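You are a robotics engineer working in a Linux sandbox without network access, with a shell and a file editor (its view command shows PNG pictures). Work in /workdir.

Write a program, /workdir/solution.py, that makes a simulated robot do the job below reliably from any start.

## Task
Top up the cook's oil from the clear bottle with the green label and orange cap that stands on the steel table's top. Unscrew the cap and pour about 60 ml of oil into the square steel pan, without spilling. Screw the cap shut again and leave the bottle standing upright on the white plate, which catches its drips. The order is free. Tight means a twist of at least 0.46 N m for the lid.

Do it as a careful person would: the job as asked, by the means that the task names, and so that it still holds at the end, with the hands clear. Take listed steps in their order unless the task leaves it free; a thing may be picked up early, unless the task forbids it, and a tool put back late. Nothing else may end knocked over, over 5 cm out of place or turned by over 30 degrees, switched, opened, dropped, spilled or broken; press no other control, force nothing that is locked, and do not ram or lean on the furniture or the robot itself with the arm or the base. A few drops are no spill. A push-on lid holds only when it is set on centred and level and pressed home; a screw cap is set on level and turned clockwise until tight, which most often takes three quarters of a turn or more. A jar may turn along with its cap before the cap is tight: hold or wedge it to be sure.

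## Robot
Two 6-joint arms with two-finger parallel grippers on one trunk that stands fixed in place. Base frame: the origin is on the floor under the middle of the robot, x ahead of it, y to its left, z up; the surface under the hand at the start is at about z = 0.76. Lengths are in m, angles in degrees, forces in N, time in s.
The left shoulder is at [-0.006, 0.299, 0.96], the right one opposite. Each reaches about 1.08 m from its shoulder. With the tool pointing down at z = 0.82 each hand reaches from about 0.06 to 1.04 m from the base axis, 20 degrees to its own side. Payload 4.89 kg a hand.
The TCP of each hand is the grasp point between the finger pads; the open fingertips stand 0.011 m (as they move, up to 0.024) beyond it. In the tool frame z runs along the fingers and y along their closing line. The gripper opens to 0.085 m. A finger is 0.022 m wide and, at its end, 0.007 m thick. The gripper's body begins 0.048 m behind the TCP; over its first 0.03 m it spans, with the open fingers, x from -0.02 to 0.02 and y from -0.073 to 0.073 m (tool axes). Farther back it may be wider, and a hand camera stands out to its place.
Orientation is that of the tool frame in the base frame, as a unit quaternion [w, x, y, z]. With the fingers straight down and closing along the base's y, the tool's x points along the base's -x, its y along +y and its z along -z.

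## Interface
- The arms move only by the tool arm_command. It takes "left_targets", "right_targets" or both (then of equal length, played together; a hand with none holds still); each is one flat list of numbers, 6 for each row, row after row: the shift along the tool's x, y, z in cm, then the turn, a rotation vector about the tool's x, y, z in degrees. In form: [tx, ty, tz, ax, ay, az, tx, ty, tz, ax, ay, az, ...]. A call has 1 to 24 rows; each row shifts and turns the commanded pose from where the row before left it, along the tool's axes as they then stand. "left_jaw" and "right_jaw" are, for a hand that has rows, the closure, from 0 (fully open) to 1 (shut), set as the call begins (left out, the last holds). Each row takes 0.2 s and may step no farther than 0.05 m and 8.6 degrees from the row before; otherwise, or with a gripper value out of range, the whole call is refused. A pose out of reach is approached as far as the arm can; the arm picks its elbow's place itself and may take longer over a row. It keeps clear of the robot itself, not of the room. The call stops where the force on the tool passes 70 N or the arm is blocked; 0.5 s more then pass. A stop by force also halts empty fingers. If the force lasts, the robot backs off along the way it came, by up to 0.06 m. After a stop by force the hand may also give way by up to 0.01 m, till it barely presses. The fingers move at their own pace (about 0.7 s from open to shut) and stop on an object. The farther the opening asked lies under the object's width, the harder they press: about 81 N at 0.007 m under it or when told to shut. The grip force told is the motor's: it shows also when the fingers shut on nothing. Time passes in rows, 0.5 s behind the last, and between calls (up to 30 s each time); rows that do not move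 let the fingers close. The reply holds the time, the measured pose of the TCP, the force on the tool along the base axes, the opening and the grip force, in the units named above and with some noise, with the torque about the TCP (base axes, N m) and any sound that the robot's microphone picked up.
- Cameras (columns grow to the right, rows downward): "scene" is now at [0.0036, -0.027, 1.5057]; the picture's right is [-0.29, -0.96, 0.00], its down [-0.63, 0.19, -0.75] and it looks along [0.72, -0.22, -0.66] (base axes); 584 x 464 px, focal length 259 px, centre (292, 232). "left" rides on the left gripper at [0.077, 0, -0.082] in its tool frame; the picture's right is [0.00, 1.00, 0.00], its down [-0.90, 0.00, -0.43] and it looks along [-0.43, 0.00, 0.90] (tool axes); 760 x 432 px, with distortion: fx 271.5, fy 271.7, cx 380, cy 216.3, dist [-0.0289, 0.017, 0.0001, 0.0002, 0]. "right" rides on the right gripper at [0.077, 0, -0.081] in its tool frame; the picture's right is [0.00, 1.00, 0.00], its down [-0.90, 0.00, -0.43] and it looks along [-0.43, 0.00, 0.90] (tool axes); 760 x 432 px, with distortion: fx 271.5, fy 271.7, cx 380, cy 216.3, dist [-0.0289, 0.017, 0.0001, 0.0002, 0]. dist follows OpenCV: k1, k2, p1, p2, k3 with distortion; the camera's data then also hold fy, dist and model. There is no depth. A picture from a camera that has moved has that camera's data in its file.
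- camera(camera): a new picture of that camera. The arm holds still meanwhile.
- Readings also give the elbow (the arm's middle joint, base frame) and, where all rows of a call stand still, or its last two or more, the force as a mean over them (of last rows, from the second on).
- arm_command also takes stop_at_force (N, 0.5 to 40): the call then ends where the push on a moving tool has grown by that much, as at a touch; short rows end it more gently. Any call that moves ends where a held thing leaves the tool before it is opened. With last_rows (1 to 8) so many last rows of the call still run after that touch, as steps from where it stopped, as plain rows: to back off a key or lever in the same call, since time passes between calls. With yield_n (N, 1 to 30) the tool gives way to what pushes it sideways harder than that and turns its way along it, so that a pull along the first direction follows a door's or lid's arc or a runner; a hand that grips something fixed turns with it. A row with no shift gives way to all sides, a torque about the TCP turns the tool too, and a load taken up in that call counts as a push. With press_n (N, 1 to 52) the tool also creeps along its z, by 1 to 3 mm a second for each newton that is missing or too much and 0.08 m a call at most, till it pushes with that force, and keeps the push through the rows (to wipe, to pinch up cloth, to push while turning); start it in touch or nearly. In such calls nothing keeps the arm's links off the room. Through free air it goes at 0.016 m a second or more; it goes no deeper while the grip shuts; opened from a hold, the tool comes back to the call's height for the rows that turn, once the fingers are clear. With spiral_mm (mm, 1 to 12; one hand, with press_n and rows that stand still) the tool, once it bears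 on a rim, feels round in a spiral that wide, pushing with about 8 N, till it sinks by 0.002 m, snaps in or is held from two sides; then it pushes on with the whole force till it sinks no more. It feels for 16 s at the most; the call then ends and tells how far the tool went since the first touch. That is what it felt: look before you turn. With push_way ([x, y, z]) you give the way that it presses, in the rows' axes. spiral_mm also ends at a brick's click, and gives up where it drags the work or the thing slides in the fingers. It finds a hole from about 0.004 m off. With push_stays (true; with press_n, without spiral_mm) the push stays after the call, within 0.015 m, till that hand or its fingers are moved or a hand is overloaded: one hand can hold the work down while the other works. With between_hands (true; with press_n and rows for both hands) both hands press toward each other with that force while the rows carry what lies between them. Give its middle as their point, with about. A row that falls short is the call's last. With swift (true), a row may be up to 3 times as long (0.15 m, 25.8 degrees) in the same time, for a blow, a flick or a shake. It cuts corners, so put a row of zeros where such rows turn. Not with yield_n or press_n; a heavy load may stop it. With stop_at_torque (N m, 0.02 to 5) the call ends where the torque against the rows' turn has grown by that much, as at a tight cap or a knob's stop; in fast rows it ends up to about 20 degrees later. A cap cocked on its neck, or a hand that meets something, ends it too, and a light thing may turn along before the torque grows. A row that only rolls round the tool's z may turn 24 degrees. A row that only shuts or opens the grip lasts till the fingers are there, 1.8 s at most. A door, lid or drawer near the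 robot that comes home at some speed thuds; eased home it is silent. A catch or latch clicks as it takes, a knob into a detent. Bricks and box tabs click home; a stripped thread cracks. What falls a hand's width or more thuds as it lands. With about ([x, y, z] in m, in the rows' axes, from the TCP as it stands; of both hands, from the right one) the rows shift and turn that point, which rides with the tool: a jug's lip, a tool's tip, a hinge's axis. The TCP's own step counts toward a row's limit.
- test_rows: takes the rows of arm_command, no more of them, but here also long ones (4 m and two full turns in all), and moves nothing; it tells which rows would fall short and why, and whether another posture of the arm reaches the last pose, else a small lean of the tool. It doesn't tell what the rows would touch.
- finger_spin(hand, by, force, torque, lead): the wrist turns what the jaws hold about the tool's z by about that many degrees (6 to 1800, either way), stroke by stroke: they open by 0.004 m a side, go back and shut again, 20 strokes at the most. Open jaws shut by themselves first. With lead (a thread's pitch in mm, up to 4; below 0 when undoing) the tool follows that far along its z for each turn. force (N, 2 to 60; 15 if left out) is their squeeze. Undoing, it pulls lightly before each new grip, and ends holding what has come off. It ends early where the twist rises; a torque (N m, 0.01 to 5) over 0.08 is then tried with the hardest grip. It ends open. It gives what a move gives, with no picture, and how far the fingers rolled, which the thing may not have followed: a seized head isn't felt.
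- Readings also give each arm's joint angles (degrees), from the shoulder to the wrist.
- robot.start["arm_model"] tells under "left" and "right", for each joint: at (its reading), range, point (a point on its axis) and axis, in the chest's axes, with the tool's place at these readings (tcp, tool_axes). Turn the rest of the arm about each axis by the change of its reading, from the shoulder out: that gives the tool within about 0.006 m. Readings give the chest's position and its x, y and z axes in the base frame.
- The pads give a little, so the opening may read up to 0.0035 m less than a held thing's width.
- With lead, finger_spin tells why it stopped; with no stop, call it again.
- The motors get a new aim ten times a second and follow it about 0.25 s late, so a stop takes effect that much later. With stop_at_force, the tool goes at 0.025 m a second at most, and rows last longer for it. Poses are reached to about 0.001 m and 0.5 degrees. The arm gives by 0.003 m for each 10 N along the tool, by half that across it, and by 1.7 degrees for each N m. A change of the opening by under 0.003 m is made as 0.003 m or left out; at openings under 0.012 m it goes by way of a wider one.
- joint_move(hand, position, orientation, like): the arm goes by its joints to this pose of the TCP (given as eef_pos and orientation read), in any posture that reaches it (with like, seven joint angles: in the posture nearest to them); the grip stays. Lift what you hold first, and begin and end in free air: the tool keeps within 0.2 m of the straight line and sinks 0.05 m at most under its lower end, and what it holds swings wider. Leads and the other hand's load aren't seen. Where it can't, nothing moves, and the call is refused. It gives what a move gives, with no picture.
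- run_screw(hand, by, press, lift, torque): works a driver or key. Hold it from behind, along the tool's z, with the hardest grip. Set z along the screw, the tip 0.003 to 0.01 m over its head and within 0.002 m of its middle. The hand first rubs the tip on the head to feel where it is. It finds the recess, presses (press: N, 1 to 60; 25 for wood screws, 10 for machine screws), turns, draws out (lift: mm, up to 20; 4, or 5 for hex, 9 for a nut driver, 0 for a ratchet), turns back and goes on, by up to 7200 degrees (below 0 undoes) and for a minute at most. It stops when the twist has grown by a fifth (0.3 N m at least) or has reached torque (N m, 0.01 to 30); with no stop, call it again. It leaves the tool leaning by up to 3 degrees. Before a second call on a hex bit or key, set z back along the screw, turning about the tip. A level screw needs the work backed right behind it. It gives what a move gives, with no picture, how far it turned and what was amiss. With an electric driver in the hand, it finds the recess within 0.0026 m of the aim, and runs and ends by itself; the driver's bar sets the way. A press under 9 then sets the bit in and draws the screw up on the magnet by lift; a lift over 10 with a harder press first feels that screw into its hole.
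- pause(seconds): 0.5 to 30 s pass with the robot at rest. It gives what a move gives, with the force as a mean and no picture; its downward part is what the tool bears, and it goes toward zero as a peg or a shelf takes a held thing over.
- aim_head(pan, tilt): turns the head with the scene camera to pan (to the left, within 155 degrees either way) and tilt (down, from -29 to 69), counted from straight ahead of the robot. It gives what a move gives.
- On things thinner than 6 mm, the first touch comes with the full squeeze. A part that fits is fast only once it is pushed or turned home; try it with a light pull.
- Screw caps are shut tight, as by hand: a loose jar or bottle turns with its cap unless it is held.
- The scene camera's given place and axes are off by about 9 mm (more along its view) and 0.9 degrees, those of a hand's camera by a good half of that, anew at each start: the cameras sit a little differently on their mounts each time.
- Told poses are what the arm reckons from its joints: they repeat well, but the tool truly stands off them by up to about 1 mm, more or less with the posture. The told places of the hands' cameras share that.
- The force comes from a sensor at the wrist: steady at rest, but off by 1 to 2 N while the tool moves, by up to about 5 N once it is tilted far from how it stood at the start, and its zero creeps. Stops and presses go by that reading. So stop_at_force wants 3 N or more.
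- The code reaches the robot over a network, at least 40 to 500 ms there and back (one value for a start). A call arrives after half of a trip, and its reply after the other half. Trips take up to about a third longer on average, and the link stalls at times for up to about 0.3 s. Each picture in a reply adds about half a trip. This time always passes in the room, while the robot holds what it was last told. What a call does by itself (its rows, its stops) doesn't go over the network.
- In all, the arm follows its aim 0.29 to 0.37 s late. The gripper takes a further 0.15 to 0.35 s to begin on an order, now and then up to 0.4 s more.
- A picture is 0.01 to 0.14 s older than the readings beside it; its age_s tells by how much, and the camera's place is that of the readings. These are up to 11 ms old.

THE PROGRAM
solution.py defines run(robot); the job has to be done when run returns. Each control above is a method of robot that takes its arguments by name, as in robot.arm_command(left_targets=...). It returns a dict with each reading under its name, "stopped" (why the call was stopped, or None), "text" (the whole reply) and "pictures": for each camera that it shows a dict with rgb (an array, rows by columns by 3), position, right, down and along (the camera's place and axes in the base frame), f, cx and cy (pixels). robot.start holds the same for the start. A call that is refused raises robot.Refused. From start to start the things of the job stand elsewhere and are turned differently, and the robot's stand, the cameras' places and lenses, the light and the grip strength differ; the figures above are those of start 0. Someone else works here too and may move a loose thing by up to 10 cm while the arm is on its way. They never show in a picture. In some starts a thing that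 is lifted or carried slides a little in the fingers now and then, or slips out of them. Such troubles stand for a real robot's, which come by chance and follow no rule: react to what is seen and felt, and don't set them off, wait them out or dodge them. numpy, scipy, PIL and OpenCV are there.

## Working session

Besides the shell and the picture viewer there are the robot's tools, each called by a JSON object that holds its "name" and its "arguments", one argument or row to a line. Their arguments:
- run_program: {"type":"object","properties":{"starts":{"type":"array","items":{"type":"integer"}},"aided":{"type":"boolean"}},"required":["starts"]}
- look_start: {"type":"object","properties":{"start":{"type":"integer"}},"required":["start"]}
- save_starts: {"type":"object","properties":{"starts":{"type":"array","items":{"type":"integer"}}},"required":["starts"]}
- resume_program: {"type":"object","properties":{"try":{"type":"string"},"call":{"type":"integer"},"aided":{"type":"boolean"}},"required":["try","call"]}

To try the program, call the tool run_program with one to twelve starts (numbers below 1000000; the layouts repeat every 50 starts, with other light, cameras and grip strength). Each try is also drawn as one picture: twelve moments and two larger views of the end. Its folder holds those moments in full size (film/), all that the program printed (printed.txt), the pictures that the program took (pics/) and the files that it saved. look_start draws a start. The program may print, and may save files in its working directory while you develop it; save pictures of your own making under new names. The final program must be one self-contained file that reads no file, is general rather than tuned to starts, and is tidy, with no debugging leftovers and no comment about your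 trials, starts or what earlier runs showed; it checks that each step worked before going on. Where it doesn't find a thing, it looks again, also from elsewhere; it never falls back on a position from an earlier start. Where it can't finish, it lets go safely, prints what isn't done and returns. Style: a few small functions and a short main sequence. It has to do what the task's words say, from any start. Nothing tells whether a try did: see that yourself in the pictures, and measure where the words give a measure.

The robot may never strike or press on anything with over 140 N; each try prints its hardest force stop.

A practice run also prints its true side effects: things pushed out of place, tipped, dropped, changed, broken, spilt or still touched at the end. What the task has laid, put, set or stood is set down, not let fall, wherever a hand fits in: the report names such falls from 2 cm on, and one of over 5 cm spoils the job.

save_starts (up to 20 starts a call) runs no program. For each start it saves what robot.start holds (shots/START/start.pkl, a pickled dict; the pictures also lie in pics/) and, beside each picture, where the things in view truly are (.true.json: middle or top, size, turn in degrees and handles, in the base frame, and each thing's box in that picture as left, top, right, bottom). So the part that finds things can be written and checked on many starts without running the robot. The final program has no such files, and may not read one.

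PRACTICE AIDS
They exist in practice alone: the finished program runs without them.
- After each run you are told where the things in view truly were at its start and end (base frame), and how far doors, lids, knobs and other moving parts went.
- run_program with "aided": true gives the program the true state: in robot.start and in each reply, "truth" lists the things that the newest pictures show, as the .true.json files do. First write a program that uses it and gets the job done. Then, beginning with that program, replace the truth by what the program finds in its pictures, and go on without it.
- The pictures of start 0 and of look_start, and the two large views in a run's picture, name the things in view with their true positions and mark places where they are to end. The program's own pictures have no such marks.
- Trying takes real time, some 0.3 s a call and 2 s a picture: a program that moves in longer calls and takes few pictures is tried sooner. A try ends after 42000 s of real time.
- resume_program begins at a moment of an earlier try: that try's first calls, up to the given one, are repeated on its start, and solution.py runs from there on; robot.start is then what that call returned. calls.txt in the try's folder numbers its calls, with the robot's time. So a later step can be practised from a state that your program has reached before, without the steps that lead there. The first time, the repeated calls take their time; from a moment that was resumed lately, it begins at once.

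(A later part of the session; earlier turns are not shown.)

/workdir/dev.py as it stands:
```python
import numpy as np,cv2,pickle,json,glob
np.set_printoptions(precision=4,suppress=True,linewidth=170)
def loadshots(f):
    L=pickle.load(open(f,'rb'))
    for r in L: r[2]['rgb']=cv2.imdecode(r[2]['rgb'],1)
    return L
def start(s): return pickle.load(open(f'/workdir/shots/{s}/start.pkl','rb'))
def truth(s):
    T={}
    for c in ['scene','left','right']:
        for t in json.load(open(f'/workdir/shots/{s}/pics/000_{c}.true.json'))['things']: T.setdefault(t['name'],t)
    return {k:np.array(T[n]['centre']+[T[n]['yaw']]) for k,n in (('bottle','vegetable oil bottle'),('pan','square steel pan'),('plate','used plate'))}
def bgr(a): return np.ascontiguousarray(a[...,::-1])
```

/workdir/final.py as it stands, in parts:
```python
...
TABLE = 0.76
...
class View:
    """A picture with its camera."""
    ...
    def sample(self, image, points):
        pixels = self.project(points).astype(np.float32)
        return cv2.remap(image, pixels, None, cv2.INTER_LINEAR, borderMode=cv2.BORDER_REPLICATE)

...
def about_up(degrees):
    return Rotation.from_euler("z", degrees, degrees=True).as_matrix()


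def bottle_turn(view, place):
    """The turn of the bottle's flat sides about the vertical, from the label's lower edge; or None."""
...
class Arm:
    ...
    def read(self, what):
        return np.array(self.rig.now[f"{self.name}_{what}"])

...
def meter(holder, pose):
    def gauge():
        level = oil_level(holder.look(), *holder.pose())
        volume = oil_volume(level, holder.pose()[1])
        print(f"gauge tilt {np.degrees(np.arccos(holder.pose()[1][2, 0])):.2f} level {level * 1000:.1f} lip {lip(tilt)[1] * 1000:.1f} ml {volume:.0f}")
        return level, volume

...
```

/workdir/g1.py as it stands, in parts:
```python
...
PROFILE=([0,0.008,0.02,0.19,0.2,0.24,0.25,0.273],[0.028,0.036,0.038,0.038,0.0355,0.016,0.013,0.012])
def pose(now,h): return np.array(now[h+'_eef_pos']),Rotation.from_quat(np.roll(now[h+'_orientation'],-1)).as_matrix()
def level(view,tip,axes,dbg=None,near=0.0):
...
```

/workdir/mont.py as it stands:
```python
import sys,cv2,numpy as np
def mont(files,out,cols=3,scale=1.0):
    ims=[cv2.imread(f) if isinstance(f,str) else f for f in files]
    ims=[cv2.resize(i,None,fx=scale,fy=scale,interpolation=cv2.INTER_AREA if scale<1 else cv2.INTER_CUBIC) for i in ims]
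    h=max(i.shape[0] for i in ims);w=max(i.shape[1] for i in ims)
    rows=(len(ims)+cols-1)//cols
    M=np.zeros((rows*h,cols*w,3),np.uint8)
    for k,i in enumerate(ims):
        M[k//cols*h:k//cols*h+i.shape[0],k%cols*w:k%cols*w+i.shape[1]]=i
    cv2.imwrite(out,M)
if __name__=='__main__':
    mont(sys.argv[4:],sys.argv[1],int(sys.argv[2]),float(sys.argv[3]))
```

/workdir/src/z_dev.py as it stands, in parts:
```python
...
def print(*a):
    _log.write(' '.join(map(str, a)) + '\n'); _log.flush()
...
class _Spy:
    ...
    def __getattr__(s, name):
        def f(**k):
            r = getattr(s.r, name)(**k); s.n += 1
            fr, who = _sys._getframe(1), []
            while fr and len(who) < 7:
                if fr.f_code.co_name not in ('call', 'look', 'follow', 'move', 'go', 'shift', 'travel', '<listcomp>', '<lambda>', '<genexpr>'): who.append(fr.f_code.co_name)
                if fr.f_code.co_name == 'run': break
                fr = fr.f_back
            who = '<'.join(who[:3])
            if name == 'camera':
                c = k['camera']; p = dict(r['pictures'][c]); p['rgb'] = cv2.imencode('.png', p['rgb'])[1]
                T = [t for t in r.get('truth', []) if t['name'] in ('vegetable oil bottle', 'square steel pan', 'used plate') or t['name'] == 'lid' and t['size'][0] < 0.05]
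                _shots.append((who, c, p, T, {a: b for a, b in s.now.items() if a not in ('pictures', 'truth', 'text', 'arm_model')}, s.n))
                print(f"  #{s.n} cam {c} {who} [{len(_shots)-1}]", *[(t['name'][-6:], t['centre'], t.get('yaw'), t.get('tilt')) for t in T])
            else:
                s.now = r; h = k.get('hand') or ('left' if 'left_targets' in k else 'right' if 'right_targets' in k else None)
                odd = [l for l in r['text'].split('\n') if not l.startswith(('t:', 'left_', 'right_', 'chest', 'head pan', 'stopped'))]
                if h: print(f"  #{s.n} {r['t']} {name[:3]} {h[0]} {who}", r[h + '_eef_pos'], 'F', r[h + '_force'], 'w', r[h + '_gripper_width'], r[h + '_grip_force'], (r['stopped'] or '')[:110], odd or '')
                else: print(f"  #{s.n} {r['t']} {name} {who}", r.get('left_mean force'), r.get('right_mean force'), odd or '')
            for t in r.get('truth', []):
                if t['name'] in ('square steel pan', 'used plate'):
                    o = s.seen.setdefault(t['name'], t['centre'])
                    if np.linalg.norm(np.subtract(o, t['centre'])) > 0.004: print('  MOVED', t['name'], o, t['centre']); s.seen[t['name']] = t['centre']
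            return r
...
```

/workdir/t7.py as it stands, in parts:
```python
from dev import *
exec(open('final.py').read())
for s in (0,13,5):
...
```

{"name": "run_program", "arguments": {
  "starts": [0,1,3,5,8,10],
  "aided": true
}}

```text
start 0: the program ran to its end; ended at 295 s after 175 calls; force stops 0; side effects: spilled 66 ml or g; something was spilt; picture: runs/010_start0/film.png
truly, at the start (base frame, m): vegetable oil bottle middle [0.864, -0.202, 0.896], turned -8.0 degrees; square steel pan middle [0.79, 0.076, 0.81], turned -124.0 degrees; used plate middle [0.681, -0.441, 0.77], turned -95.0 degrees; egg middle [0.454, 0.162, 0.856], turned 1.0 degrees; lid middle [0.864, -0.202, 1.027], turned -8.0 degrees; egg middle [0.483, 0.221, 0.84], turned -20.0 degrees; egg middle [0.474, 0.143, 0.82], turned -7.0 degrees
truly, at the end (base frame, m): vegetable oil bottle middle [0.677, -0.433, 0.903], turned 13.0 degrees; square steel pan middle [0.79, 0.076, 0.81], turned -124.0 degrees; used plate middle [0.681, -0.441, 0.77], turned -95.0 degrees; lid middle [0.677, -0.433, 1.034], turned 41.0 degrees; egg middle [0.454, 0.162, 0.856], turned 1.0 degrees; egg middle [0.483, 0.221, 0.84], turned -20.0 degrees; egg middle [0.472, 0.283, 0.826], turned 90.0 degrees; egg middle [0.56, 0.32, 0.838], turned -32.0 degrees; egg middle [0.508, 0.309, 0.827], turned 163.0 degrees; egg middle [0.449, 0.24, 0.823], turned -55.0 degrees; egg middle [0.515, 0.259, 0.82], turned -18.0 degrees

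start 1: the program ran to its end; ended at 318 s after 190 calls; force stops 0; side effects: spilled 68 ml or g; something was spilt; picture: runs/010_start1/film.png
truly, at the start (base frame, m): vegetable oil bottle middle [1.011, -0.016, 0.896], turned 178.0 degrees; square steel pan middle [0.84, 0.126, 0.81], turned -124.0 degrees; used plate middle [0.764, -0.177, 0.77], turned -10.0 degrees; egg middle [0.504, 0.212, 0.856], turned 1.0 degrees; egg middle [0.533, 0.271, 0.84], turned -20.0 degrees; egg middle [0.499, 0.29, 0.823], turned -55.0 degrees; egg middle [0.524, 0.193, 0.82], turned -7.0 degrees; egg middle [0.499, 0.238, 0.817], turned 36.0 degrees; egg middle [0.562, 0.244, 0.82], turned 135.0 degrees; egg middle [0.522, 0.333, 0.826], turned 90.0 degrees; egg middle [0.565, 0.309, 0.82], turned -18.0 degrees; egg middle [0.559, 0.359, 0.827], turned 163.0 degrees; egg middle [0.61, 0.37, 0.838], turned -32.0 degrees; steel basin middle [0.604, 0.261, 0.822], turned -90.0 degrees; egg middle [0.611, 0.329, 0.822], turned 93.0 degrees; egg middle [0.531, 0.228, 0.785], turned 104.0 degrees
truly, at the end (base frame, m): vegetable oil bottle middle [0.772, -0.175, 0.903], turned -156.0 degrees; square steel pan middle [0.84, 0.126, 0.81], turned -124.0 degrees; used plate middle [0.764, -0.177, 0.77], turned -10.0 degrees; lid middle [0.772, -0.175, 1.034], turned 157.0 degrees; egg middle [0.504, 0.212, 0.856], turned 1.0 degrees; egg middle [0.533, 0.271, 0.84], turned -20.0 degrees; egg middle [0.499, 0.29, 0.823], turned -55.0 degrees; egg middle [0.522, 0.333, 0.826], turned 90.0 degrees

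start 3: the program ran to its end; ended at 307 s after 170 calls; force stops 0; side effects: oil bottle broken; spilled 73 ml or g; something was spilt; picture: runs/010_start3/film.png
truly, at the start (base frame, m): vegetable oil bottle middle [0.92, 0.09, 0.896], turned -29.0 degrees; square steel pan middle [0.69, 0.176, 0.81], turned -124.0 degrees; used plate middle [0.589, -0.17, 0.77], turned -97.0 degrees; egg middle [0.354, 0.262, 0.856], turned 1.0 degrees; egg middle [0.383, 0.321, 0.84], turned -20.0 degrees; egg middle [0.374, 0.243, 0.82], turned -7.0 degrees; egg middle [0.412, 0.294, 0.82], turned 135.0 degrees
truly, at the end (base frame, m): vegetable oil bottle middle [0.586, -0.176, 0.903], turned -65.0 degrees; square steel pan middle [0.69, 0.176, 0.81], turned -124.0 degrees; used plate middle [0.589, -0.17, 0.77], turned -97.0 degrees; lid middle [0.586, -0.176, 1.034], turned 1.0 degrees; egg middle [0.354, 0.262, 0.856], turned 1.0 degrees; egg middle [0.383, 0.321, 0.84], turned -20.0 degrees; egg middle [0.46, 0.42, 0.838], turned -32.0 degrees; egg middle [0.412, 0.294, 0.82], turned 135.0 degrees; egg middle [0.415, 0.359, 0.82], turned -18.0 degrees; egg middle [0.461, 0.379, 0.822], turned 93.0 degrees; steel basin middle [0.454, 0.311, 0.822], turned -90.0 degrees; egg middle [0.372, 0.383, 0.826], turned 90.0 degrees; egg middle [0.409, 0.409, 0.827], turned 163.0 degrees

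start 5: the program ran to its end; ended at 308 s after 180 calls; force stops 0; side effects: spilled 56 ml or g; something was spilt; picture: runs/010_start5/film.png
truly, at the start (base frame, m): vegetable oil bottle middle [0.456, -0.199, 0.896], turned -32.0 degrees; square steel pan middle [0.71, -0.276, 0.81], turned 56.0 degrees; used plate middle [0.831, 0.243, 0.77], turned 19.0 degrees; lid middle [0.456, -0.199, 1.027], turned -32.0 degrees; small white bowl middle [0.54, -0.369, 0.791], turned 90.0 degrees; eggshell chip middle [0.57, -0.284, 0.762], turned 90.0 degrees
truly, at the end (base frame, m): vegetable oil bottle middle [0.832, 0.244, 0.903], turned -29.0 degrees; square steel pan middle [0.71, -0.276, 0.81], turned 56.0 degrees; used plate middle [0.831, 0.243, 0.77], turned 19.0 degrees; lid middle [0.832, 0.244, 1.034], turned 42.0 degrees

start 8: the program ran to its end; ended at 353 s after 188 calls; force stops 0; side effects: spilled 83 ml or g; something was spilt; picture: runs/010_start8/film.png
truly, at the start (base frame, m): vegetable oil bottle middle [0.267, -0.137, 0.896], turned 91.0 degrees; square steel pan middle [0.56, -0.226, 0.81], turned 56.0 degrees; used plate middle [0.645, 0.185, 0.77], turned -84.0 degrees; lid middle [0.267, -0.137, 1.027], turned 91.0 degrees; small white bowl middle [0.39, -0.319, 0.791], turned 90.0 degrees
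truly, at the end (base frame, m): vegetable oil bottle middle [0.647, 0.19, 0.903], turned 54.0 degrees; square steel pan middle [0.56, -0.226, 0.81], turned 56.0 degrees; used plate middle [0.645, 0.185, 0.77], turned -84.0 degrees; lid middle [0.647, 0.19, 1.034], turned 170.0 degrees

start 10: the program ran to its end; ended at 101 s after 48 calls; force stops 0; side effects: oil bottle/cap is still touched; picture: runs/010_start10/film.png
truly, at the start (base frame, m): vegetable oil bottle middle [1.014, -0.178, 0.896], turned -28.0 degrees; square steel pan middle [0.89, 0.076, 0.81], turned -124.0 degrees; used plate middle [0.778, -0.332, 0.77], turned 63.0 degrees; egg middle [0.554, 0.162, 0.856], turned 1.0 degrees; egg middle [0.574, 0.143, 0.82], turned -7.0 degrees; egg middle [0.583, 0.22, 0.84], turned -20.0 degrees; egg middle [0.549, 0.188, 0.817], turned 36.0 degrees; egg middle [0.549, 0.24, 0.823], turned -55.0 degrees; egg middle [0.612, 0.194, 0.82], turned 135.0 degrees; egg middle [0.572, 0.283, 0.826], turned 90.0 degrees; egg middle [0.602, 0.131, 0.785], turned -166.0 degrees; egg middle [0.615, 0.259, 0.82], turned -18.0 degrees; egg middle [0.56, 0.219, 0.785], turned -13.0 degrees; steel basin middle [0.654, 0.211, 0.822], turned -90.0 degrees; egg middle [0.629, 0.172, 0.785], turned 149.0 degrees; egg middle [0.649, 0.131, 0.785], turned 173.0 degrees
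truly, at the end (base frame, m): vegetable oil bottle middle [0.649, -0.083, 0.897], turned -55.0 degrees; square steel pan middle [0.89, 0.076, 0.81], turned -124.0 degrees; used plate middle [0.778, -0.332, 0.77], turned 63.0 degrees; lid middle [0.649, -0.083, 1.028], turned -55.0 degrees; dough crumb middle [0.72, -0.035, 0.761], turned -90.0 degrees; dough crumb middle [0.741, -0.036, 0.761], turned -90.0 degrees; egg middle [0.554, 0.162, 0.856], turned 1.0 degrees; egg middle [0.574, 0.143, 0.82], turned -7.0 degrees; egg middle [0.691, 0.119, 0.785], turned 87.0 degrees; egg middle [0.602, 0.131, 0.785], turned -166.0 degrees; egg middle [0.649, 0.131, 0.785], turned 173.0 degrees; egg middle [0.612, 0.194, 0.82], turned 135.0 degrees; egg middle [0.677, 0.169, 0.786], turned -135.0 degrees; egg middle [0.728, 0.16, 0.785], turned 119.0 degrees; egg middle [0.629, 0.172, 0.785], turned 149.0 degrees; egg middle [0.549, 0.188, 0.817], turned 36.0 degrees
FAILED  capper, heading)
    ~~~~~~~~~~~^^^^^^^^^^^^^^^^^^^^^^^^^^^^^^^^
  File "solution.py", line 581, in hold_bottle
    raise Trouble("the label was not seen")
<run_path>.Trouble: the label was not seen
```

```bash
cd /workdir; for s in 0 1 3 5 8 10; do echo "== $s"; grep -v '^  #' runs/010_start$s/log.txt | grep -E '^(body|turn|screw|seat|POURED|ring \[|weight|set down|  MOVED)' | cut -c1-110 | sed 's/stopped in row.*//' | tr '\n' '|'; echo; grep -h 'heard' runs/010_start$s/log.txt | cut -c1-250; done; grep -E ' (jaw|fin) |jaw<' runs/010_start3/log.txt | cut -c1-220
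```

```text
== 0
weight 9.3 lift 0.04 right 70|set down 0.00011299694733724053 |turn 99.27556263538622 45|turn 39.73005916210407 45|turn 44.56420080284099 45|body width 0.0698 43.4|POURED 61.58569341559905|set down 0.009300000000000086 |ring [ 0.6028 -0.1295] [ 0.6043 -0.128 ]|seat |screw the twist at the wrist rose to the torque asked for 248.0 [-0.0002 -0.0017 -0.0114]|weight 8.13 lift 0.08 right 90|set down -0.0030999999999998806 |
== 1
weight 13.88 lift 0.08 right 30|set down 0.0006749999999999812 |turn 11.834669262891984 45|turn 42.77365725661741 45|body width 0.0703 42.0|POURED 64.84944164092781|set down -9.999999999998899e-05 |ring [ 0.5616 -0.0702] [ 0.5637 -0.0675]|seat |screw the twist at the wrist rose to the torque asked for 346.0 [-0.0008  0.0003 -0.0084]|weight 8.0 lift 0.08 right 90|set down -0.0029999999999998916 |
== 3
weight 7.43 lift 0.04 left 55|set down 0.0002544294647655043 |turn 57.84929822932223 60|body width 0.0739 60.4|POURED 76.50122087165482|set down -9.999999999998899e-05 |ring [0.4932 0.0109] [0.4938 0.013 ]|seat |screw the twist at the wrist rose to the torque asked for 250.0 [ 0.0019 -0.0005 -0.0077]|weight 6.64 lift 0.08 right 90|set down -0.0027999999999999137 |
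  #51 111.8 fin l unscrew<run [0.4899, 0.016, 1.0491] F [0.1, -0.2, 0.0] w 0.0363 72.1 it has come off its thread and is still held ['heard: crack, crack', 'fingers rolled: -340.0', 'strokes: 3']
== 5
weight 7.79 lift 0.08 right 90|set down 0.0 |turn 59.74437867164214 -45|turn -41.8406045795583 -45|turn 45.04589995992824 -45|body width 0.0704 37.8|POURED 43.77291425793942|set down 0.00019999999999997797 |ring [ 0.7183 -0.0125] [ 0.7198 -0.014 ]|seat |screw the twist at the wrist rose to the torque asked for 247.0 [-0.0008  0.0007 -0.0079]|weight 7.45 lift 0.08 left 90|set down -0.0023999999999997357 |
== 8
weight 7.9 lift 0.08 right 90|set down 0.0 |turn 68.64520364837128 -45|turn 46.2726839591488 -45|body width 0.0699 36.3|POURED 57.9924967977679|set down -0.00019999999999997797 |ring [ 0.7    -0.0217] [ 0.7009 -0.0235]|seat |screw the twist at the wrist rose to the torque asked for 552.0 [-0.0015  0.0017  0.0033]|weight 7.83 lift 0.04 left 90|set down -0.0030999999999998806 |
== 10
weight 7.77 lift 0.08 right 55|set down -0.00014557053523467367 |turn 86.92944752701203 45|turn None 45|
  #17 25.4 arm l jaw<grip_cap<take_by_cap [0.907, 0.0918, 1.0355] F [-0.3, -2.9, -0.8] w 0.0363 74.8  ["left joints allow a turn about the tool's z of: [160.0, -180.0]"]
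  #25 41.7 arm l jaw<carry<run [0.4771, 0.0178, 1.0351] F [0.8, -2.7, -1.3] w 0.0848 0.1  ["left joints allow a turn about the tool's z of: [160.0, -190.0]"]
  #44 78.4 arm l jaw<grip_cap<hold_bottle [0.489, 0.0103, 1.0402] F [0.6, 0.7, 1.0] w 0.0363 75.0  ["left joints allow a turn about the tool's z of: [160.0, -180.0]"]
  #50 87.6 arm r jaw<hold_bottle<run [0.4872, 0.009, 0.885] F [-4.3, -2.8, -1.9] w 0.0739 60.4  ["right joints allow a turn about the tool's z of: [170.0, -170.0]"]
  #51 111.8 fin l unscrew<run [0.4899, 0.016, 1.0491] F [0.1, -0.2, 0.0] w 0.0363 72.1 it has come off its thread and is still held ['heard: crack, crack', 'fingers rolled: -340.0', 'strokes: 3']
  #121 202.2 arm r jaw<pour<run [0.4875, 0.0106, 0.8844] F [-2.8, 2.2, -2.7] w 0.0848 0.1  ["right joints allow a turn about the tool's z of: [170.0, -170.0]"]
  #123 205.9 arm r jaw<pour<run [0.4872, 0.0112, 0.8848] F [-2.5, 1.8, -3.3] w 0.0689 39.0  ["right joints allow a turn about the tool's z of: [170.0, -170.0]"]
  #131 238.5 fin l screw_on<run [0.4924, 0.0176, 1.0414] F [0.3, 0.4, 0.3] w 0.054 0.0 the twist at the wrist rose to the torque asked for ['fingers rolled: 250.0', 'strokes: 3']
  #132 240.5 arm l jaw<screw_on<run [0.4925, 0.0176, 1.0414] F [0.4, 0.1, 0.4] w 0.0853 0.0  ["left joints allow a turn about the tool's z of: [110.0, -240.0]"]
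  #135 244.0 arm r jaw<run [0.4872, 0.0112, 0.8846] F [-3.4, 2.1, -3.4] w 0.0853 0.1  ["right joints allow a turn about the tool's z of: [170.0, -170.0]"]
  #157 284.5 arm r jaw<grip_cap<take_by_cap [0.4933, 0.0213, 1.0409] F [0.4, -0.5, 0.9] w 0.0359 74.8  ["right joints allow a turn about the tool's z of: [180.0, -160.0]"]
  #165 300.9 arm r jaw<carry<run [0.5881, -0.1757, 1.0469] F [0.4, -0.2, -0.3] w 0.0853 0.2  ["right joints allow a turn about the tool's z of: [180.0, -160.0]"]
```

```bash
cd /workdir; mkdir -p data/r10; for s in 0 1 3 5 8 10; do cp runs/010_start$s/shots.pkl data/r10/$s.pkl; cp runs/010_start$s/log.txt data/r10/$s.txt; done; cat > t8.py <<'E'
from dev import *
from mont import mont
exec(open('final.py').read())
ims=[]
for s in (0,1,3,5,8,10):
    L=loadshots(f'data/r10/{s}.pkl')
    for i,x in enumerate(L):
        if x[0].startswith('hold_bottle'):
            v=View(x[2]); t=[t for t in x[3] if 'bottle' in t['name']][0]; b=np.array(t['centre'])
            hd=np.degrees(np.arctan2(v.axes[2,1],v.axes[2,0])); d=np.linalg.norm(v.position[:2]-b[:2])
            e=bottle_turn(v,b[:2]); w=lambda a:(a+45)%90-45
            print(s,i,round(d,3),'true',round(w(t['yaw']-hd),1),'est',None if e is None else round(w(e-hd),1))
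            if d>0.2:
                im=bgr(v.rgb)[90:330,290:470].copy(); cv2.putText(im,f"{s}:{w(t['yaw']-hd):.0f}",(3,15),0,0.5,(0,255,255)); ims.append(im)
mont(ims,'v/m.png',7,1.2)
E
python3 t8.py
```

```text
0 15 0.221 true -41.0 est -35.7
0 16 0.221 true -5.0 est -5.2
0 17 0.22 true -0.0 est -0.6
0 18 0.15 true -0.0 est -0.1
1 16 0.222 true -36.1 est -33.3
1 17 0.221 true -4.1 est -2.3
1 18 0.151 true -3.8 est -2.5
3 13 0.222 true -20.9 est -2.2
3 14 0.151 true -20.9 est -10.0
5 15 0.223 true 15.2 est 14.9
5 16 0.223 true 0.2 est 3.4
5 17 0.223 true -2.8 est 0.1
5 18 0.151 true -2.8 est -2.0
8 15 0.22 true 24.0 est 23.6
8 16 0.22 true 1.0 est 1.3
8 17 0.151 true 1.0 est 0.6
10 13 0.222 true 32.0 est 41.7
10 14 0.221 true -10.0 est 7.9
```

View /workdir/v/m.png

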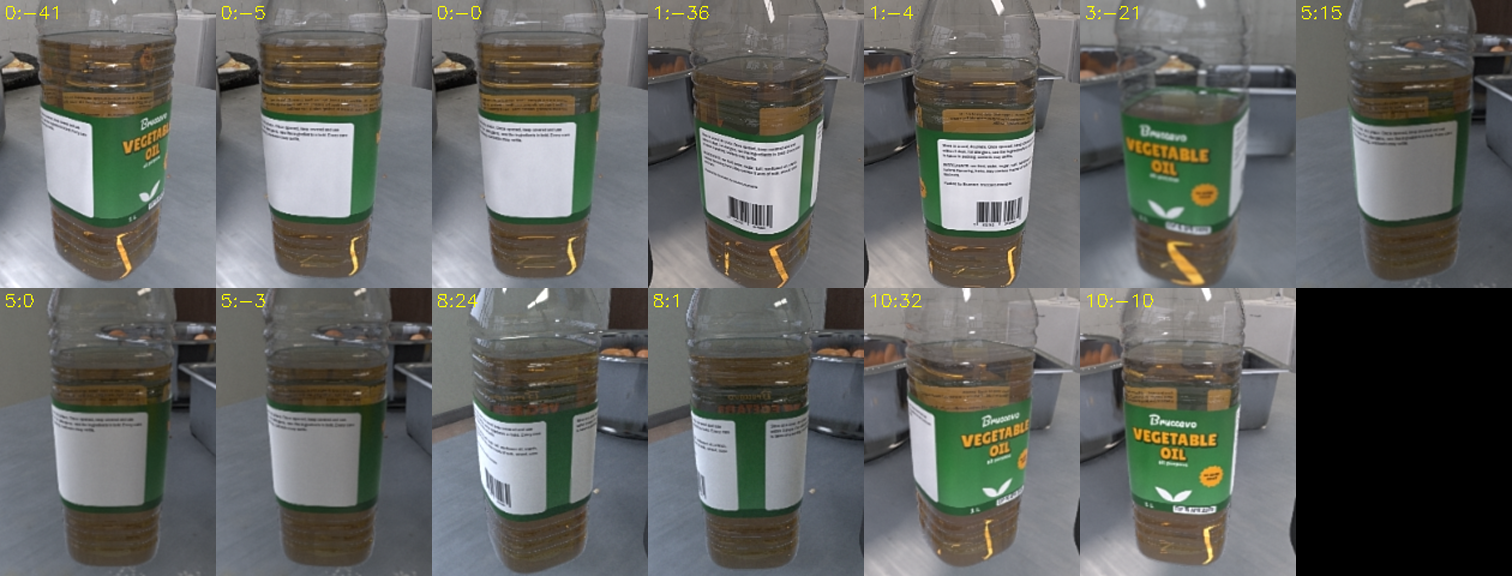

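```bash
cd /workdir; cat > t9.py <<'E'
from dev import *
from mont import mont
exec(open('final.py').read())
def bottle_turn(view, place, dbg=None, foot=0.052, width=0.076, corner=0.02):
    toward = (view.position[:2] - place) / np.linalg.norm(view.position[:2] - place)
    across, along = np.meshgrid(np.arange(-0.033, 0.0331, 0.001), np.arange(0.07, -0.02, -0.0003), indexing="ij")
    flat = place + along[..., None] * toward + across[..., None] * [-toward[1], toward[0]]
    im=view.sample(view.rgb.astype(np.float32), np.dstack([flat, np.full_like(along, TABLE + foot)]))
    red, green, blue = cv2.split(im)
    greenness = cv2.blur((green - np.maximum(red, 0.9 * blue)) / (green + red + 20), (3, 1))
    hit = greenness > 0.1
    lines = np.flatnonzero(hit.any(axis=1))
    if len(lines) < 35:
        return None
    edge = flat[lines, hit.argmax(axis=1)[lines]]
    def misses(guess):
        beyond = np.abs((edge - guess[:2]) @ about_up(guess[2])[:2, :2]) - (width / 2 - corner)
        distance = np.linalg.norm(np.maximum(beyond, 0), axis=1) + np.minimum(beyond.max(axis=1), 0)
        return np.r_[distance - corner, 0.15 * (guess[:2] - place)]
    fits = [least_squares(misses, [*place, turn], loss="cauchy", f_scale=0.001, x_scale=[0.001, 0.001, 2]) for turn in range(0, 90, 15)]
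    best = min(fits, key=lambda fit: fit.cost)
    if dbg is not None:
        o=bgr(np.clip(im*1.5,0,255).astype(np.uint8)); o[lines,hit.argmax(axis=1)[lines]]=(0,0,255)
        dbg.append(cv2.resize(o.transpose(1,0,2)[::-1],None,fx=3.3,fy=1,interpolation=0))
    return best.x[2]
D=[]
for s in (0,1,3,5,8,10):
    L=loadshots(f'data/r10/{s}.pkl')
    for i,x in enumerate(L):
        if x[0].startswith('hold_bottle'):
            v=View(x[2]); t=[t for t in x[3] if 'bottle' in t['name']][0]; b=np.array(t['centre'])
            bottle_turn(v,b[:2],D)
mont(D,'v/m.png',6,1)
E
python3 t9.py
```

```text
(no output)
```

View /workdir/v/m.png

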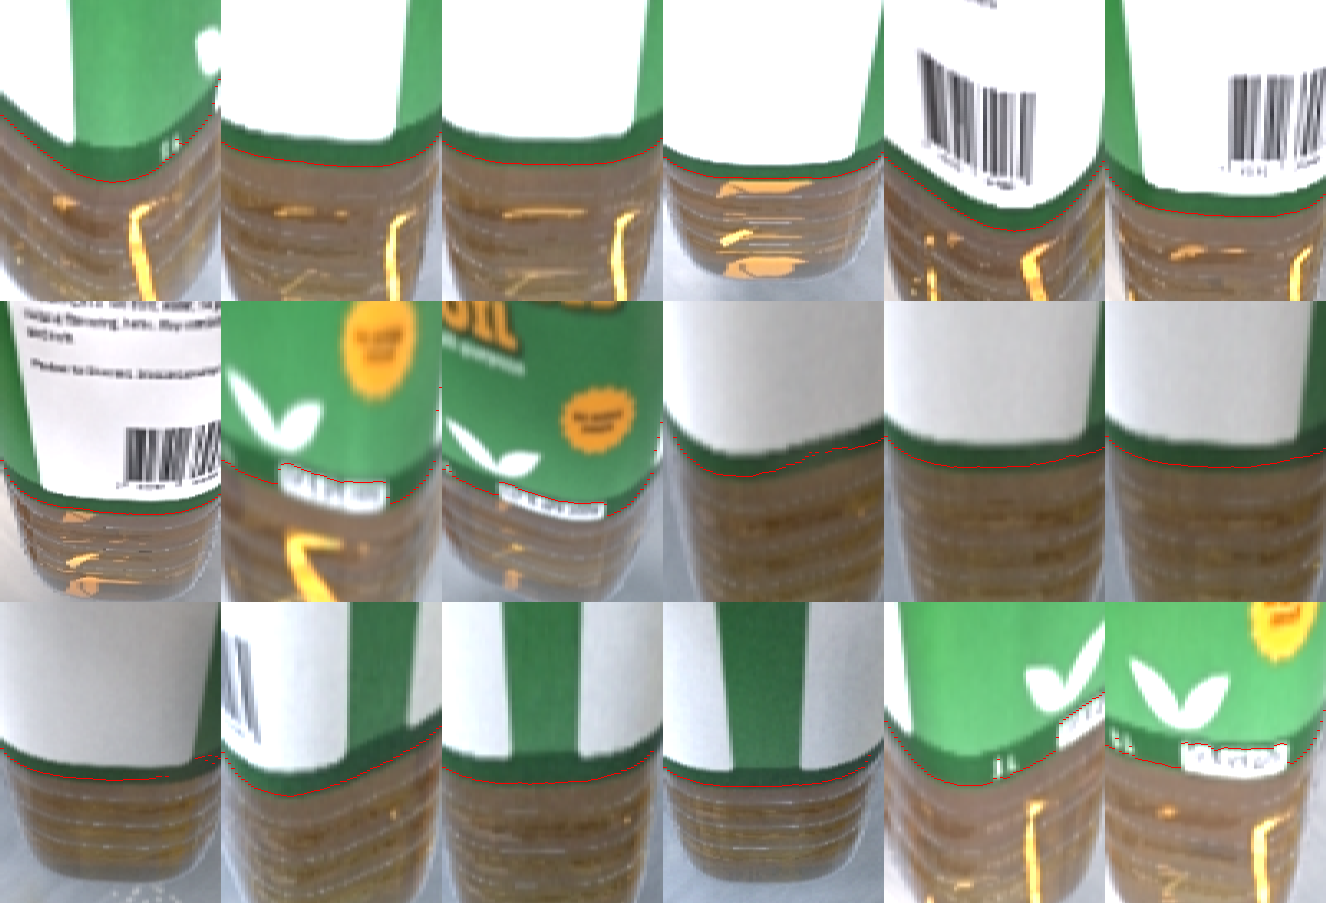

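```bash
cd /workdir; cat > t9.py <<'E'
from dev import *
from mont import mont
exec(open('final.py').read())
def bottle_turn(view, place, foot=0.052, half=0.038, n=4.0, prior=0.15):
    toward = (view.position[:2] - place) / np.linalg.norm(view.position[:2] - place)
    across, along = np.meshgrid(np.arange(-0.033, 0.0331, 0.001), np.arange(0.08, -0.02, -0.0002), indexing="ij")
    flat = place + along[..., None] * toward + across[..., None] * [-toward[1], toward[0]]
    red, green, blue = cv2.split(view.sample(view.rgb.astype(np.float32), np.dstack([flat, np.full_like(along, TABLE + foot)])))
    greenness = cv2.blur((green - np.maximum(red, 0.75 * blue)) / (green + red + 20), (3, 1))
    hit = greenness > 0.4 * np.median(greenness.max(axis=1))
    edge = flat[np.arange(len(flat)), hit.argmax(axis=1)][hit.any(axis=1)].astype(np.float32)
    hull = cv2.convexHull(np.vstack([edge, edge - 0.1 * toward]).astype(np.float32) * 1000)
    edge = edge[[cv2.pointPolygonTest(hull, (1000 * point).tolist(), True) < 1.2 for point in edge]]
    if len(edge) < 25:
        return None
    def misses(guess):
        local = (edge - guess[:2]) @ about_up(guess[2])[:2, :2]
        return np.r_[np.linalg.norm(local, n, axis=1) - half, prior * (guess[:2] - place)]
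    fits = [least_squares(misses, [*place, turn], loss="cauchy", f_scale=0.001, x_scale=[0.001, 0.001, 2]) for turn in range(0, 90, 15)]
    best = min(fits, key=lambda fit: fit.cost)
    return best.x[2],np.median(np.abs(best.fun))*1000,(best.x[:2]-place)@toward*1000,len(edge)
X=[]
for s in (0,1,3,5,8,10):
    L=loadshots(f'data/r10/{s}.pkl')
    for i,x in enumerate(L):
        if x[0].startswith('hold_bottle'):
            v=View(x[2]); t=[t for t in x[3] if 'bottle' in t['name']][0]; X.append((v,np.array(t['centre'])[:2],t['yaw']))
w=lambda a:(a+45)%90-45
for k in [dict(),dict(n=3.3),dict(n=3.6),dict(n=4.6),dict(half=0.0395),dict(half=0.0365),dict(foot=0.056)]:
    R=np.array([bottle_turn(v,b,**k) for v,b,y in X]); e=w(R[:,0]-[x[2] for x in X])
    print(k,np.round(e),round(e.std(),2),R[:,1].mean().round(3),R[:,1].max().round(2),R[:,2].mean().round(1),R[:,3].min())
E
python3 t9.py
```

```text
{} [ 3. -0. -1.  0.  2.  2.  1.  6.  4. -1.  2.  2.  2. -0.  1.  0. -5. -1.] 2.21 0.308 0.57 -3.9 30.0
{'n': 3.3} [ 2.  1. -0.  0.  1.  1.  0.  4.  2. -1.  1.  1.  1. -1.  2.  1. -1.  0.] 1.12 0.162 0.43 -3.3 30.0
{'n': 3.6} [ 3.  0. -0.  0.  1.  1.  0.  5.  3. -1.  1.  2.  1. -1.  2.  1. -3.  0.] 1.55 0.199 0.44 -3.6 30.0
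{'n': 4.6} [ 4. -1. -1. -0.  2.  2.  1.  7.  5. -1.  3.  3.  2. -0.  0. -0. -7. -5.] 3.23 0.449 0.66 -4.1 30.0
{'half': 0.0395} [ 3. -1. -1. -0.  1.  3.  2.  4.  3. -1.  3.  3.  2.  0.  0. -0. -4. -4.] 2.21 0.331 0.52 -5.6 30.0
{'half': 0.0365} [ 4.  0. -0.  0.  2.  1.  0.  7.  5. -2.  1.  2.  1. -1.  2.  1. -6.  4.] 2.66 0.283 0.58 -2.3 30.0
{'foot': 0.056} [ 3. -0. -1. -0.  1.  3.  2.  5.  4. -1.  2.  3.  2.  0.  1. -0. 10. -4.] 2.92 0.35 0.7 0.4 31.0
```

```bash
cd /workdir; sed -i 's/^for k in \[.*/for k in [dict(n=n,foot=f,half=h) for n in (3.0,3.2,3.4) for f,h in ((0.055,0.038),(0.0565,0.0395))]:/' t9.py; python3 t9.py; for s in 0 1 3 5 8; do echo == $s; grep -E '^(gauge|flow|POURED)' data/r10/$s.txt | sed 's/gauge tilt //; s/level //' | tr '\n' '|'; echo; done
```

```text
{'n': 3.0, 'foot': 0.055, 'half': 0.038} [ 1.  1. -0.  0.  0.  1.  0.  3.  1. -1.  0.  1.  1. -1.  2.  1.  3. -1.] 0.99 0.27 0.6 0.3 30.0
{'n': 3.0, 'foot': 0.0565, 'half': 0.0395} [-0.  0. -0.  0. -1.  1.  1. -1. -1.  0.  1.  2.  1.  1.  1.  1. 13. -3.] 3.05 0.237 0.51 0.3 31.0
{'n': 3.2, 'foot': 0.055, 'half': 0.038} [ 1.  1. -0.  0.  0.  1.  0.  3.  1. -1.  1.  1.  1. -0.  2.  1.  0. -0.] 0.94 0.171 0.44 0.0 30.0
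{'n': 3.2, 'foot': 0.0565, 'half': 0.0395} [ 0. -0. -0.  0. -0.  2.  1.  0. -1. -0.  2.  2.  1.  1.  1.  1. 12. -3.] 2.99 0.164 0.51 -0.0 31.0
{'n': 3.4, 'foot': 0.055, 'half': 0.038} [ 1.  0. -0.  0.  1.  1.  1.  4.  2. -1.  1.  2.  1. -0.  2.  1. -1. -0.] 1.17 0.153 0.29 -0.2 30.0
{'n': 3.4, 'foot': 0.0565, 'half': 0.0395} [ 1. -1. -1.  0. -0.  3.  2.  1.  0. -0.  2.  2.  2.  1.  0.  0. 12. -4.] 2.99 0.19 0.55 -0.2 31.0
== 0
49.57 33.9 lip 86.7 ml 928|58.00 27.9 lip 69.1 ml 919|66.10 23.5 lip 50.1 ml 920|73.97 16.5 lip 30.2 ml 878|77.38 16.2 lip 21.7 ml 883|78.21 15.8 lip 19.6 ml 878|flow -2.1 felt 0 poured 5|79.17 16.4 lip 17.6 ml 889|flow -1.1 felt 0 poured -6|79.50 15.9 lip 15.5 ml 882|flow 0.0 felt 0 poured 1|80.61 15.1 lip 13.4 ml 869|flow -2.1 felt 0 poured 14|81.29 13.3 lip 11.4 ml 838|flow 8.5 felt 9 poured 45|81.29 13.1 lip 11.4 ml 835|flow 3.2 felt 9 poured 48|81.29 12.4 lip 11.4 ml 822|flow 4.2 felt 13 poured 61|69.33 16.3 lip 41.9 ml 858|61.35 19.8 lip 61.3 ml 862|77.60 12.2 lip 21.7 ml 822|POURED 61.58569341559905|
== 1
50.15 24.8 lip 86.7 ml 861|57.81 24.0 lip 69.1 ml 885|66.22 20.1 lip 50.1 ml 886|73.84 16.1 lip 30.2 ml 872|77.67 16.7 lip 21.3 ml 891|78.28 16.6 lip 19.2 ml 891|flow 1.1 felt 0 poured 0|79.01 16.0 lip 17.2 ml 883|flow -1.1 felt 0 poured 8|80.15 16.3 lip 15.1 ml 889|flow 14.8 felt 16 poured 2|80.15 16.3 lip 15.1 ml 889|flow 1.1 felt 16 poured 2|80.56 16.3 lip 13.0 ml 889|flow -1.1 felt 16 poured 2|81.63 15.4 lip 11.0 ml 874|flow 12.7 felt 29 poured 17|81.63 15.0 lip 11.0 ml 868|flow 3.2 felt 29 poured 24|81.63 14.4 lip 11.0 ml 857|flow 2.1 felt 29 poured 34|82.06 13.8 lip 8.9 ml 846|flow 5.3 felt 34 poured 45|82.06 13.1 lip 8.9 ml 834|flow 4.2 felt 39 poured 57|69.51 14.0 lip 41.5 ml 832|61.73 15.6 lip 60.9 ml 822|77.41 12.5 lip 21.3 ml 826|POURED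 64.84944164092781|
== 3
49.73 30.2 lip 86.7 ml 901|58.09 7.2 lip 69.1 ml 728|66.22 4.4 lip 50.1 ml 708|73.91 7.1 lip 30.2 ml 745|80.81 1.8 lip 12.4 ml 639|83.28 3.2 lip 6.8 ml 656|83.83 2.6 lip 4.8 ml 644|flow -3.2 felt 0 poured 12|84.66 2.2 lip 2.7 ml 635|flow 3.2 felt 3 poured 20|84.66 2.2 lip 2.7 ml 635|flow 4.2 felt 8 poured 20|84.66 2.1 lip 2.7 ml 633|flow 2.1 felt 8 poured 22|85.57 0.9 lip 0.6 ml 611|flow 5.3 felt 13 poured 45|85.57 0.5 lip 0.6 ml 604|flow 0.0 felt 13 poured 52|86.50 -1.1 lip -1.5 ml 574|flow 7.4 felt 21 poured 82|75.07 -0.1 lip 27.4 ml 629|67.60 0.9 lip 47.4 ml 663|82.74 -1.3 lip 6.8 ml 579|POURED 76.50122087165482|
== 5
49.86 25.5 lip 86.7 ml 865|57.89 22.7 lip 69.1 ml 874|66.34 19.1 lip 50.1 ml 876|74.14 14.2 lip 30.2 ml 847|77.87 12.8 lip 19.4 ml 831|79.21 13.0 lip 17.3 ml 834|flow 1.1 felt 0 poured -3|79.94 13.6 lip 15.3 ml 844|flow 2.1 felt 0 poured -13|80.54 13.2 lip 13.2 ml 837|flow -1.1 felt 0 poured -6|81.31 13.2 lip 11.2 ml 836|flow 1.1 felt 0 poured -5|82.08 11.9 lip 9.1 ml 813|flow 6.3 felt 7 poured 18|82.08 11.8 lip 9.1 ml 811|flow 3.2 felt 10 poured 20|82.08 11.5 lip 9.1 ml 806|flow 1.1 felt 10 poured 25|83.55 9.9 lip 7.0 ml 775|flow 8.5 felt 19 poured 56|70.34 13.1 lip 39.7 ml 823|62.30 15.1 lip 59.2 ml 819|77.98 10.1 lip 19.4 ml 787|POURED 43.77291425793942|
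== 8
49.72 33.4 lip 86.7 ml 925|58.12 28.4 lip 69.1 ml 924|65.86 24.5 lip 50.1 ml 928|73.90 19.5 lip 30.4 ml 915|76.57 18.1 lip 24.6 ml 908|76.57 18.6 lip 22.6 ml 915|flow 0.0 felt 0 poured -7|77.93 17.8 lip 20.5 ml 908|flow 1.1 felt 0 poured -0|78.59 17.7 lip 18.5 ml 909|flow -2.1 felt 0 poured -1|79.43 17.2 lip 16.4 ml 903|flow 1.1 felt 0 poured 5|80.19 17.1 lip 14.4 ml 902|flow 0.0 felt 0 poured 6|81.24 16.1 lip 12.3 ml 886|flow 9.5 felt 10 poured 22|81.24 15.4 lip 12.3 ml 874|flow 5.3 felt 16 poured 34|81.24 15.3 lip 12.3 ml 873|flow 1.1 felt 16 poured 35|81.72 14.5 lip 10.2 ml 859|flow 4.2 felt 20 poured 49|81.72 14.4 lip 10.2 ml 857|flow 1.1 felt 20 poured 51|82.44 13.4 lip 8.2 ml 839|flow 8.5 felt 29 poured 69|67.98 17.9 lip 44.8 ml 871|60.25 20.5 lip 64.0 ml 864|76.15 14.1 lip 24.6 ml 850|POURED 57.9924967977679|
```

```bash
cd /workdir; cat > t10.py <<'E'
import sys
from dev import *
from mont import mont
ims=[]
for s,ids in ((8,(2,3,4,7,9,10,12,14,15,16,18)),(3,(1,2,3,4,5,7,10,12,13,14,15)),(0,(2,3,4,6,7,8,9,11,12,13,14))):
    L=[x for x in loadshots(f'data/r10/{s}.pkl') if x[0].startswith('gauge')]
    h='left' if s==8 else 'right'
    for i in ids:
        x=L[min(i,len(L)-1)]
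        from scipy.spatial.transform import Rotation
        ax=Rotation.from_quat(np.roll(x[4][h+'_orientation'],-1)).as_matrix()
        im=np.clip(bgr(x[2]['rgb'])[:400,310:450]*1.4,0,255).astype(np.uint8).copy(); cv2.putText(im,f"{np.degrees(np.arccos(ax[2,0])):.1f}",(3,15),0,0.5,(0,0,255)); ims.append(im)
mont(ims,'v/m.png',11,1.0)
E
python3 t10.py
```

```text
(no output)
```

View /workdir/v/m.png

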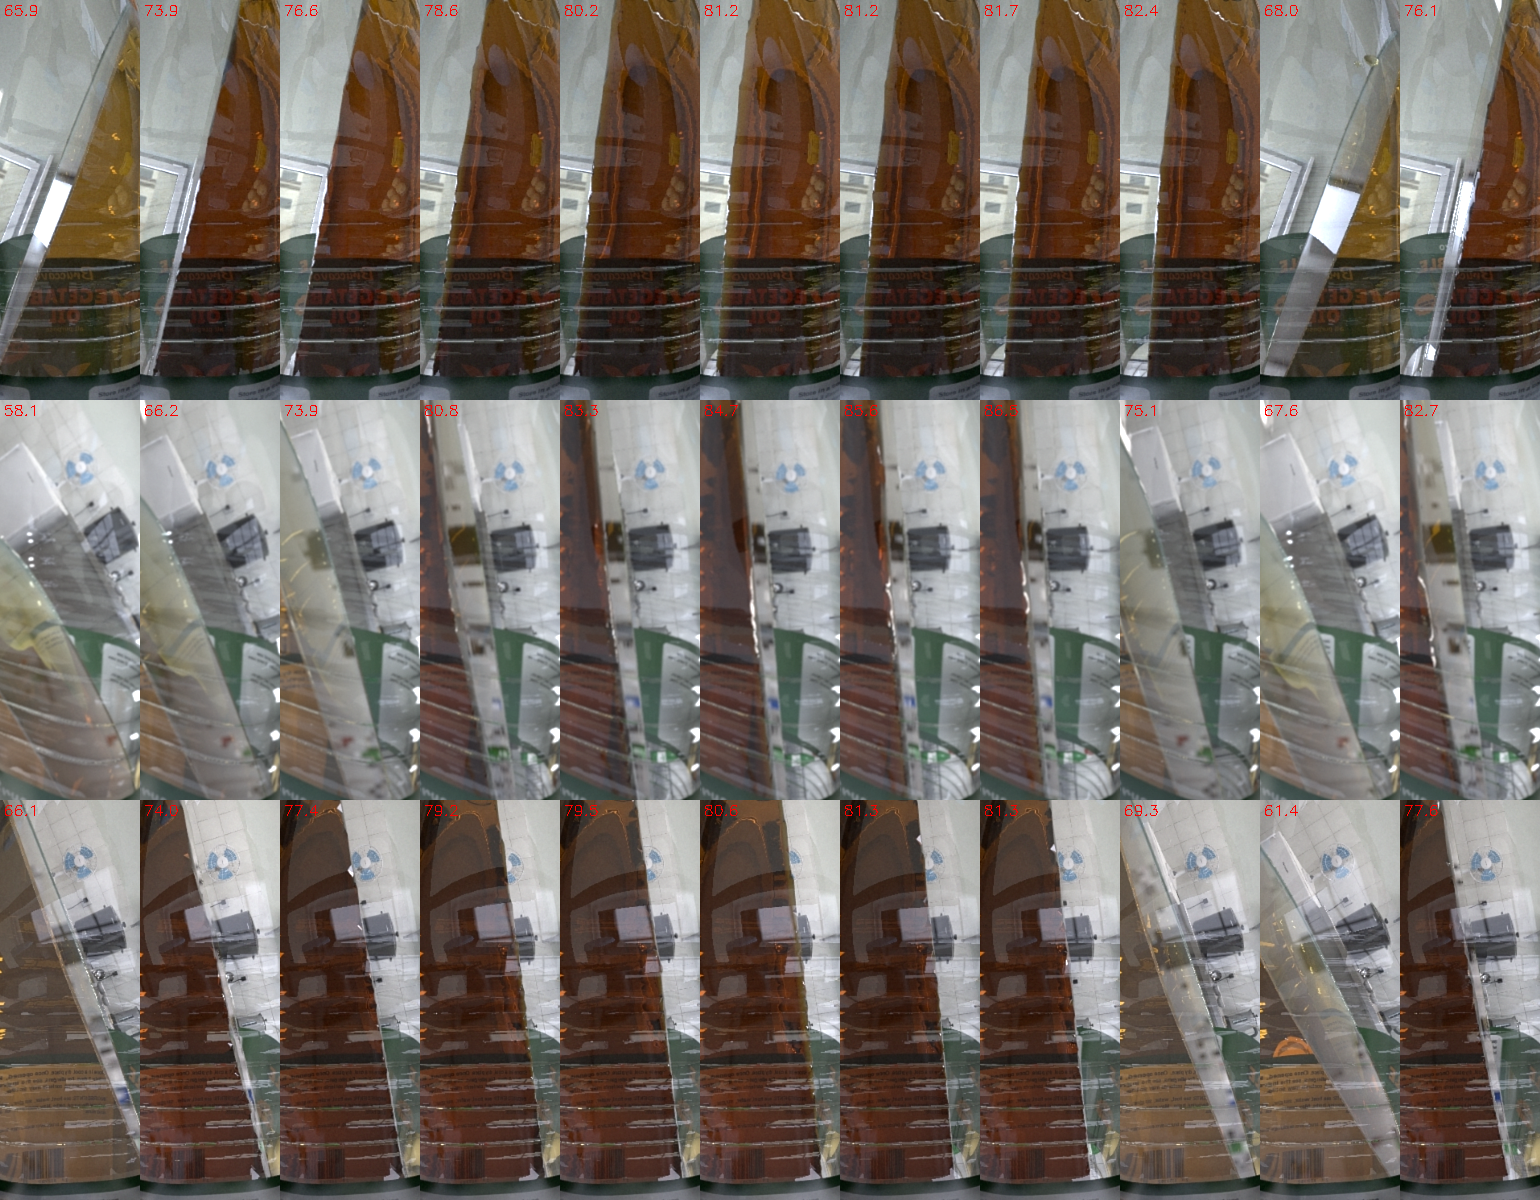

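```bash
cd /workdir; cat > t11.py <<'E'
from dev import *
from mont import mont
exec(open('final.py').read())
ims=[];im2=[]
for s in (0,1,3,5,8):
    L=loadshots(f'data/r10/{s}.pkl'); h='left' if s in (5,8) else 'right'
    I=[i for i,x in enumerate(L) if x[0].startswith('pour') and x[1]==h]
    for i in (I[1],I[2]):
        x=L[i]; v=View(x[2]); b=np.array([t for t in x[3] if 'bottle' in t['name']][0]['centre']); tip=np.array(x[4][h+'_eef_pos']); ax=Rotation.from_quat(np.roll(x[4][h+'_orientation'],-1)).as_matrix()
        print(s,i,'bottle in tool',(b-tip)@ax*1000)
        S,Y=np.meshgrid(np.arange(0.21,0.12,-0.00015),np.arange(-0.015,0.015,0.0002),indexing='ij')
        P=tip+np.stack([S-0.125,Y,-0.038+0*S],-1)@ax.T
        im=np.clip(bgr(v.sample(v.rgb,P))*1.7,0,255).astype(np.uint8)
        for k in np.arange(0.12,0.21,0.01):
            r=int(round((0.21-k)/0.00015)); cv2.line(im,(0,r),(8,r),(0,0,255)); cv2.putText(im,f'{k*1000:.0f}',(10,r+4),0,0.35,(0,255,255))
        ims.append(im)
mont(ims,'v/m.png',10,1.0)
E
python3 t11.py
```

```text
0 22 bottle in tool [12.1893 -0.2479  2.5398]
0 38 bottle in tool [9.2    0.5163 1.0878]
1 22 bottle in tool [12.003  -0.3981  2.1493]
1 41 bottle in tool [12.2986 -0.2186  1.7764]
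3 18 bottle in tool [12.2164 -0.4036  6.0834]
3 35 bottle in tool [11.7825  0.3572  5.8834]
5 22 bottle in tool [12.0239 -2.8787  3.576 ]
5 39 bottle in tool [12.46   -2.2869  3.0902]
8 21 bottle in tool [11.5152  0.436   2.9715]
8 41 bottle in tool [11.5989 -0.021   2.4748]
```

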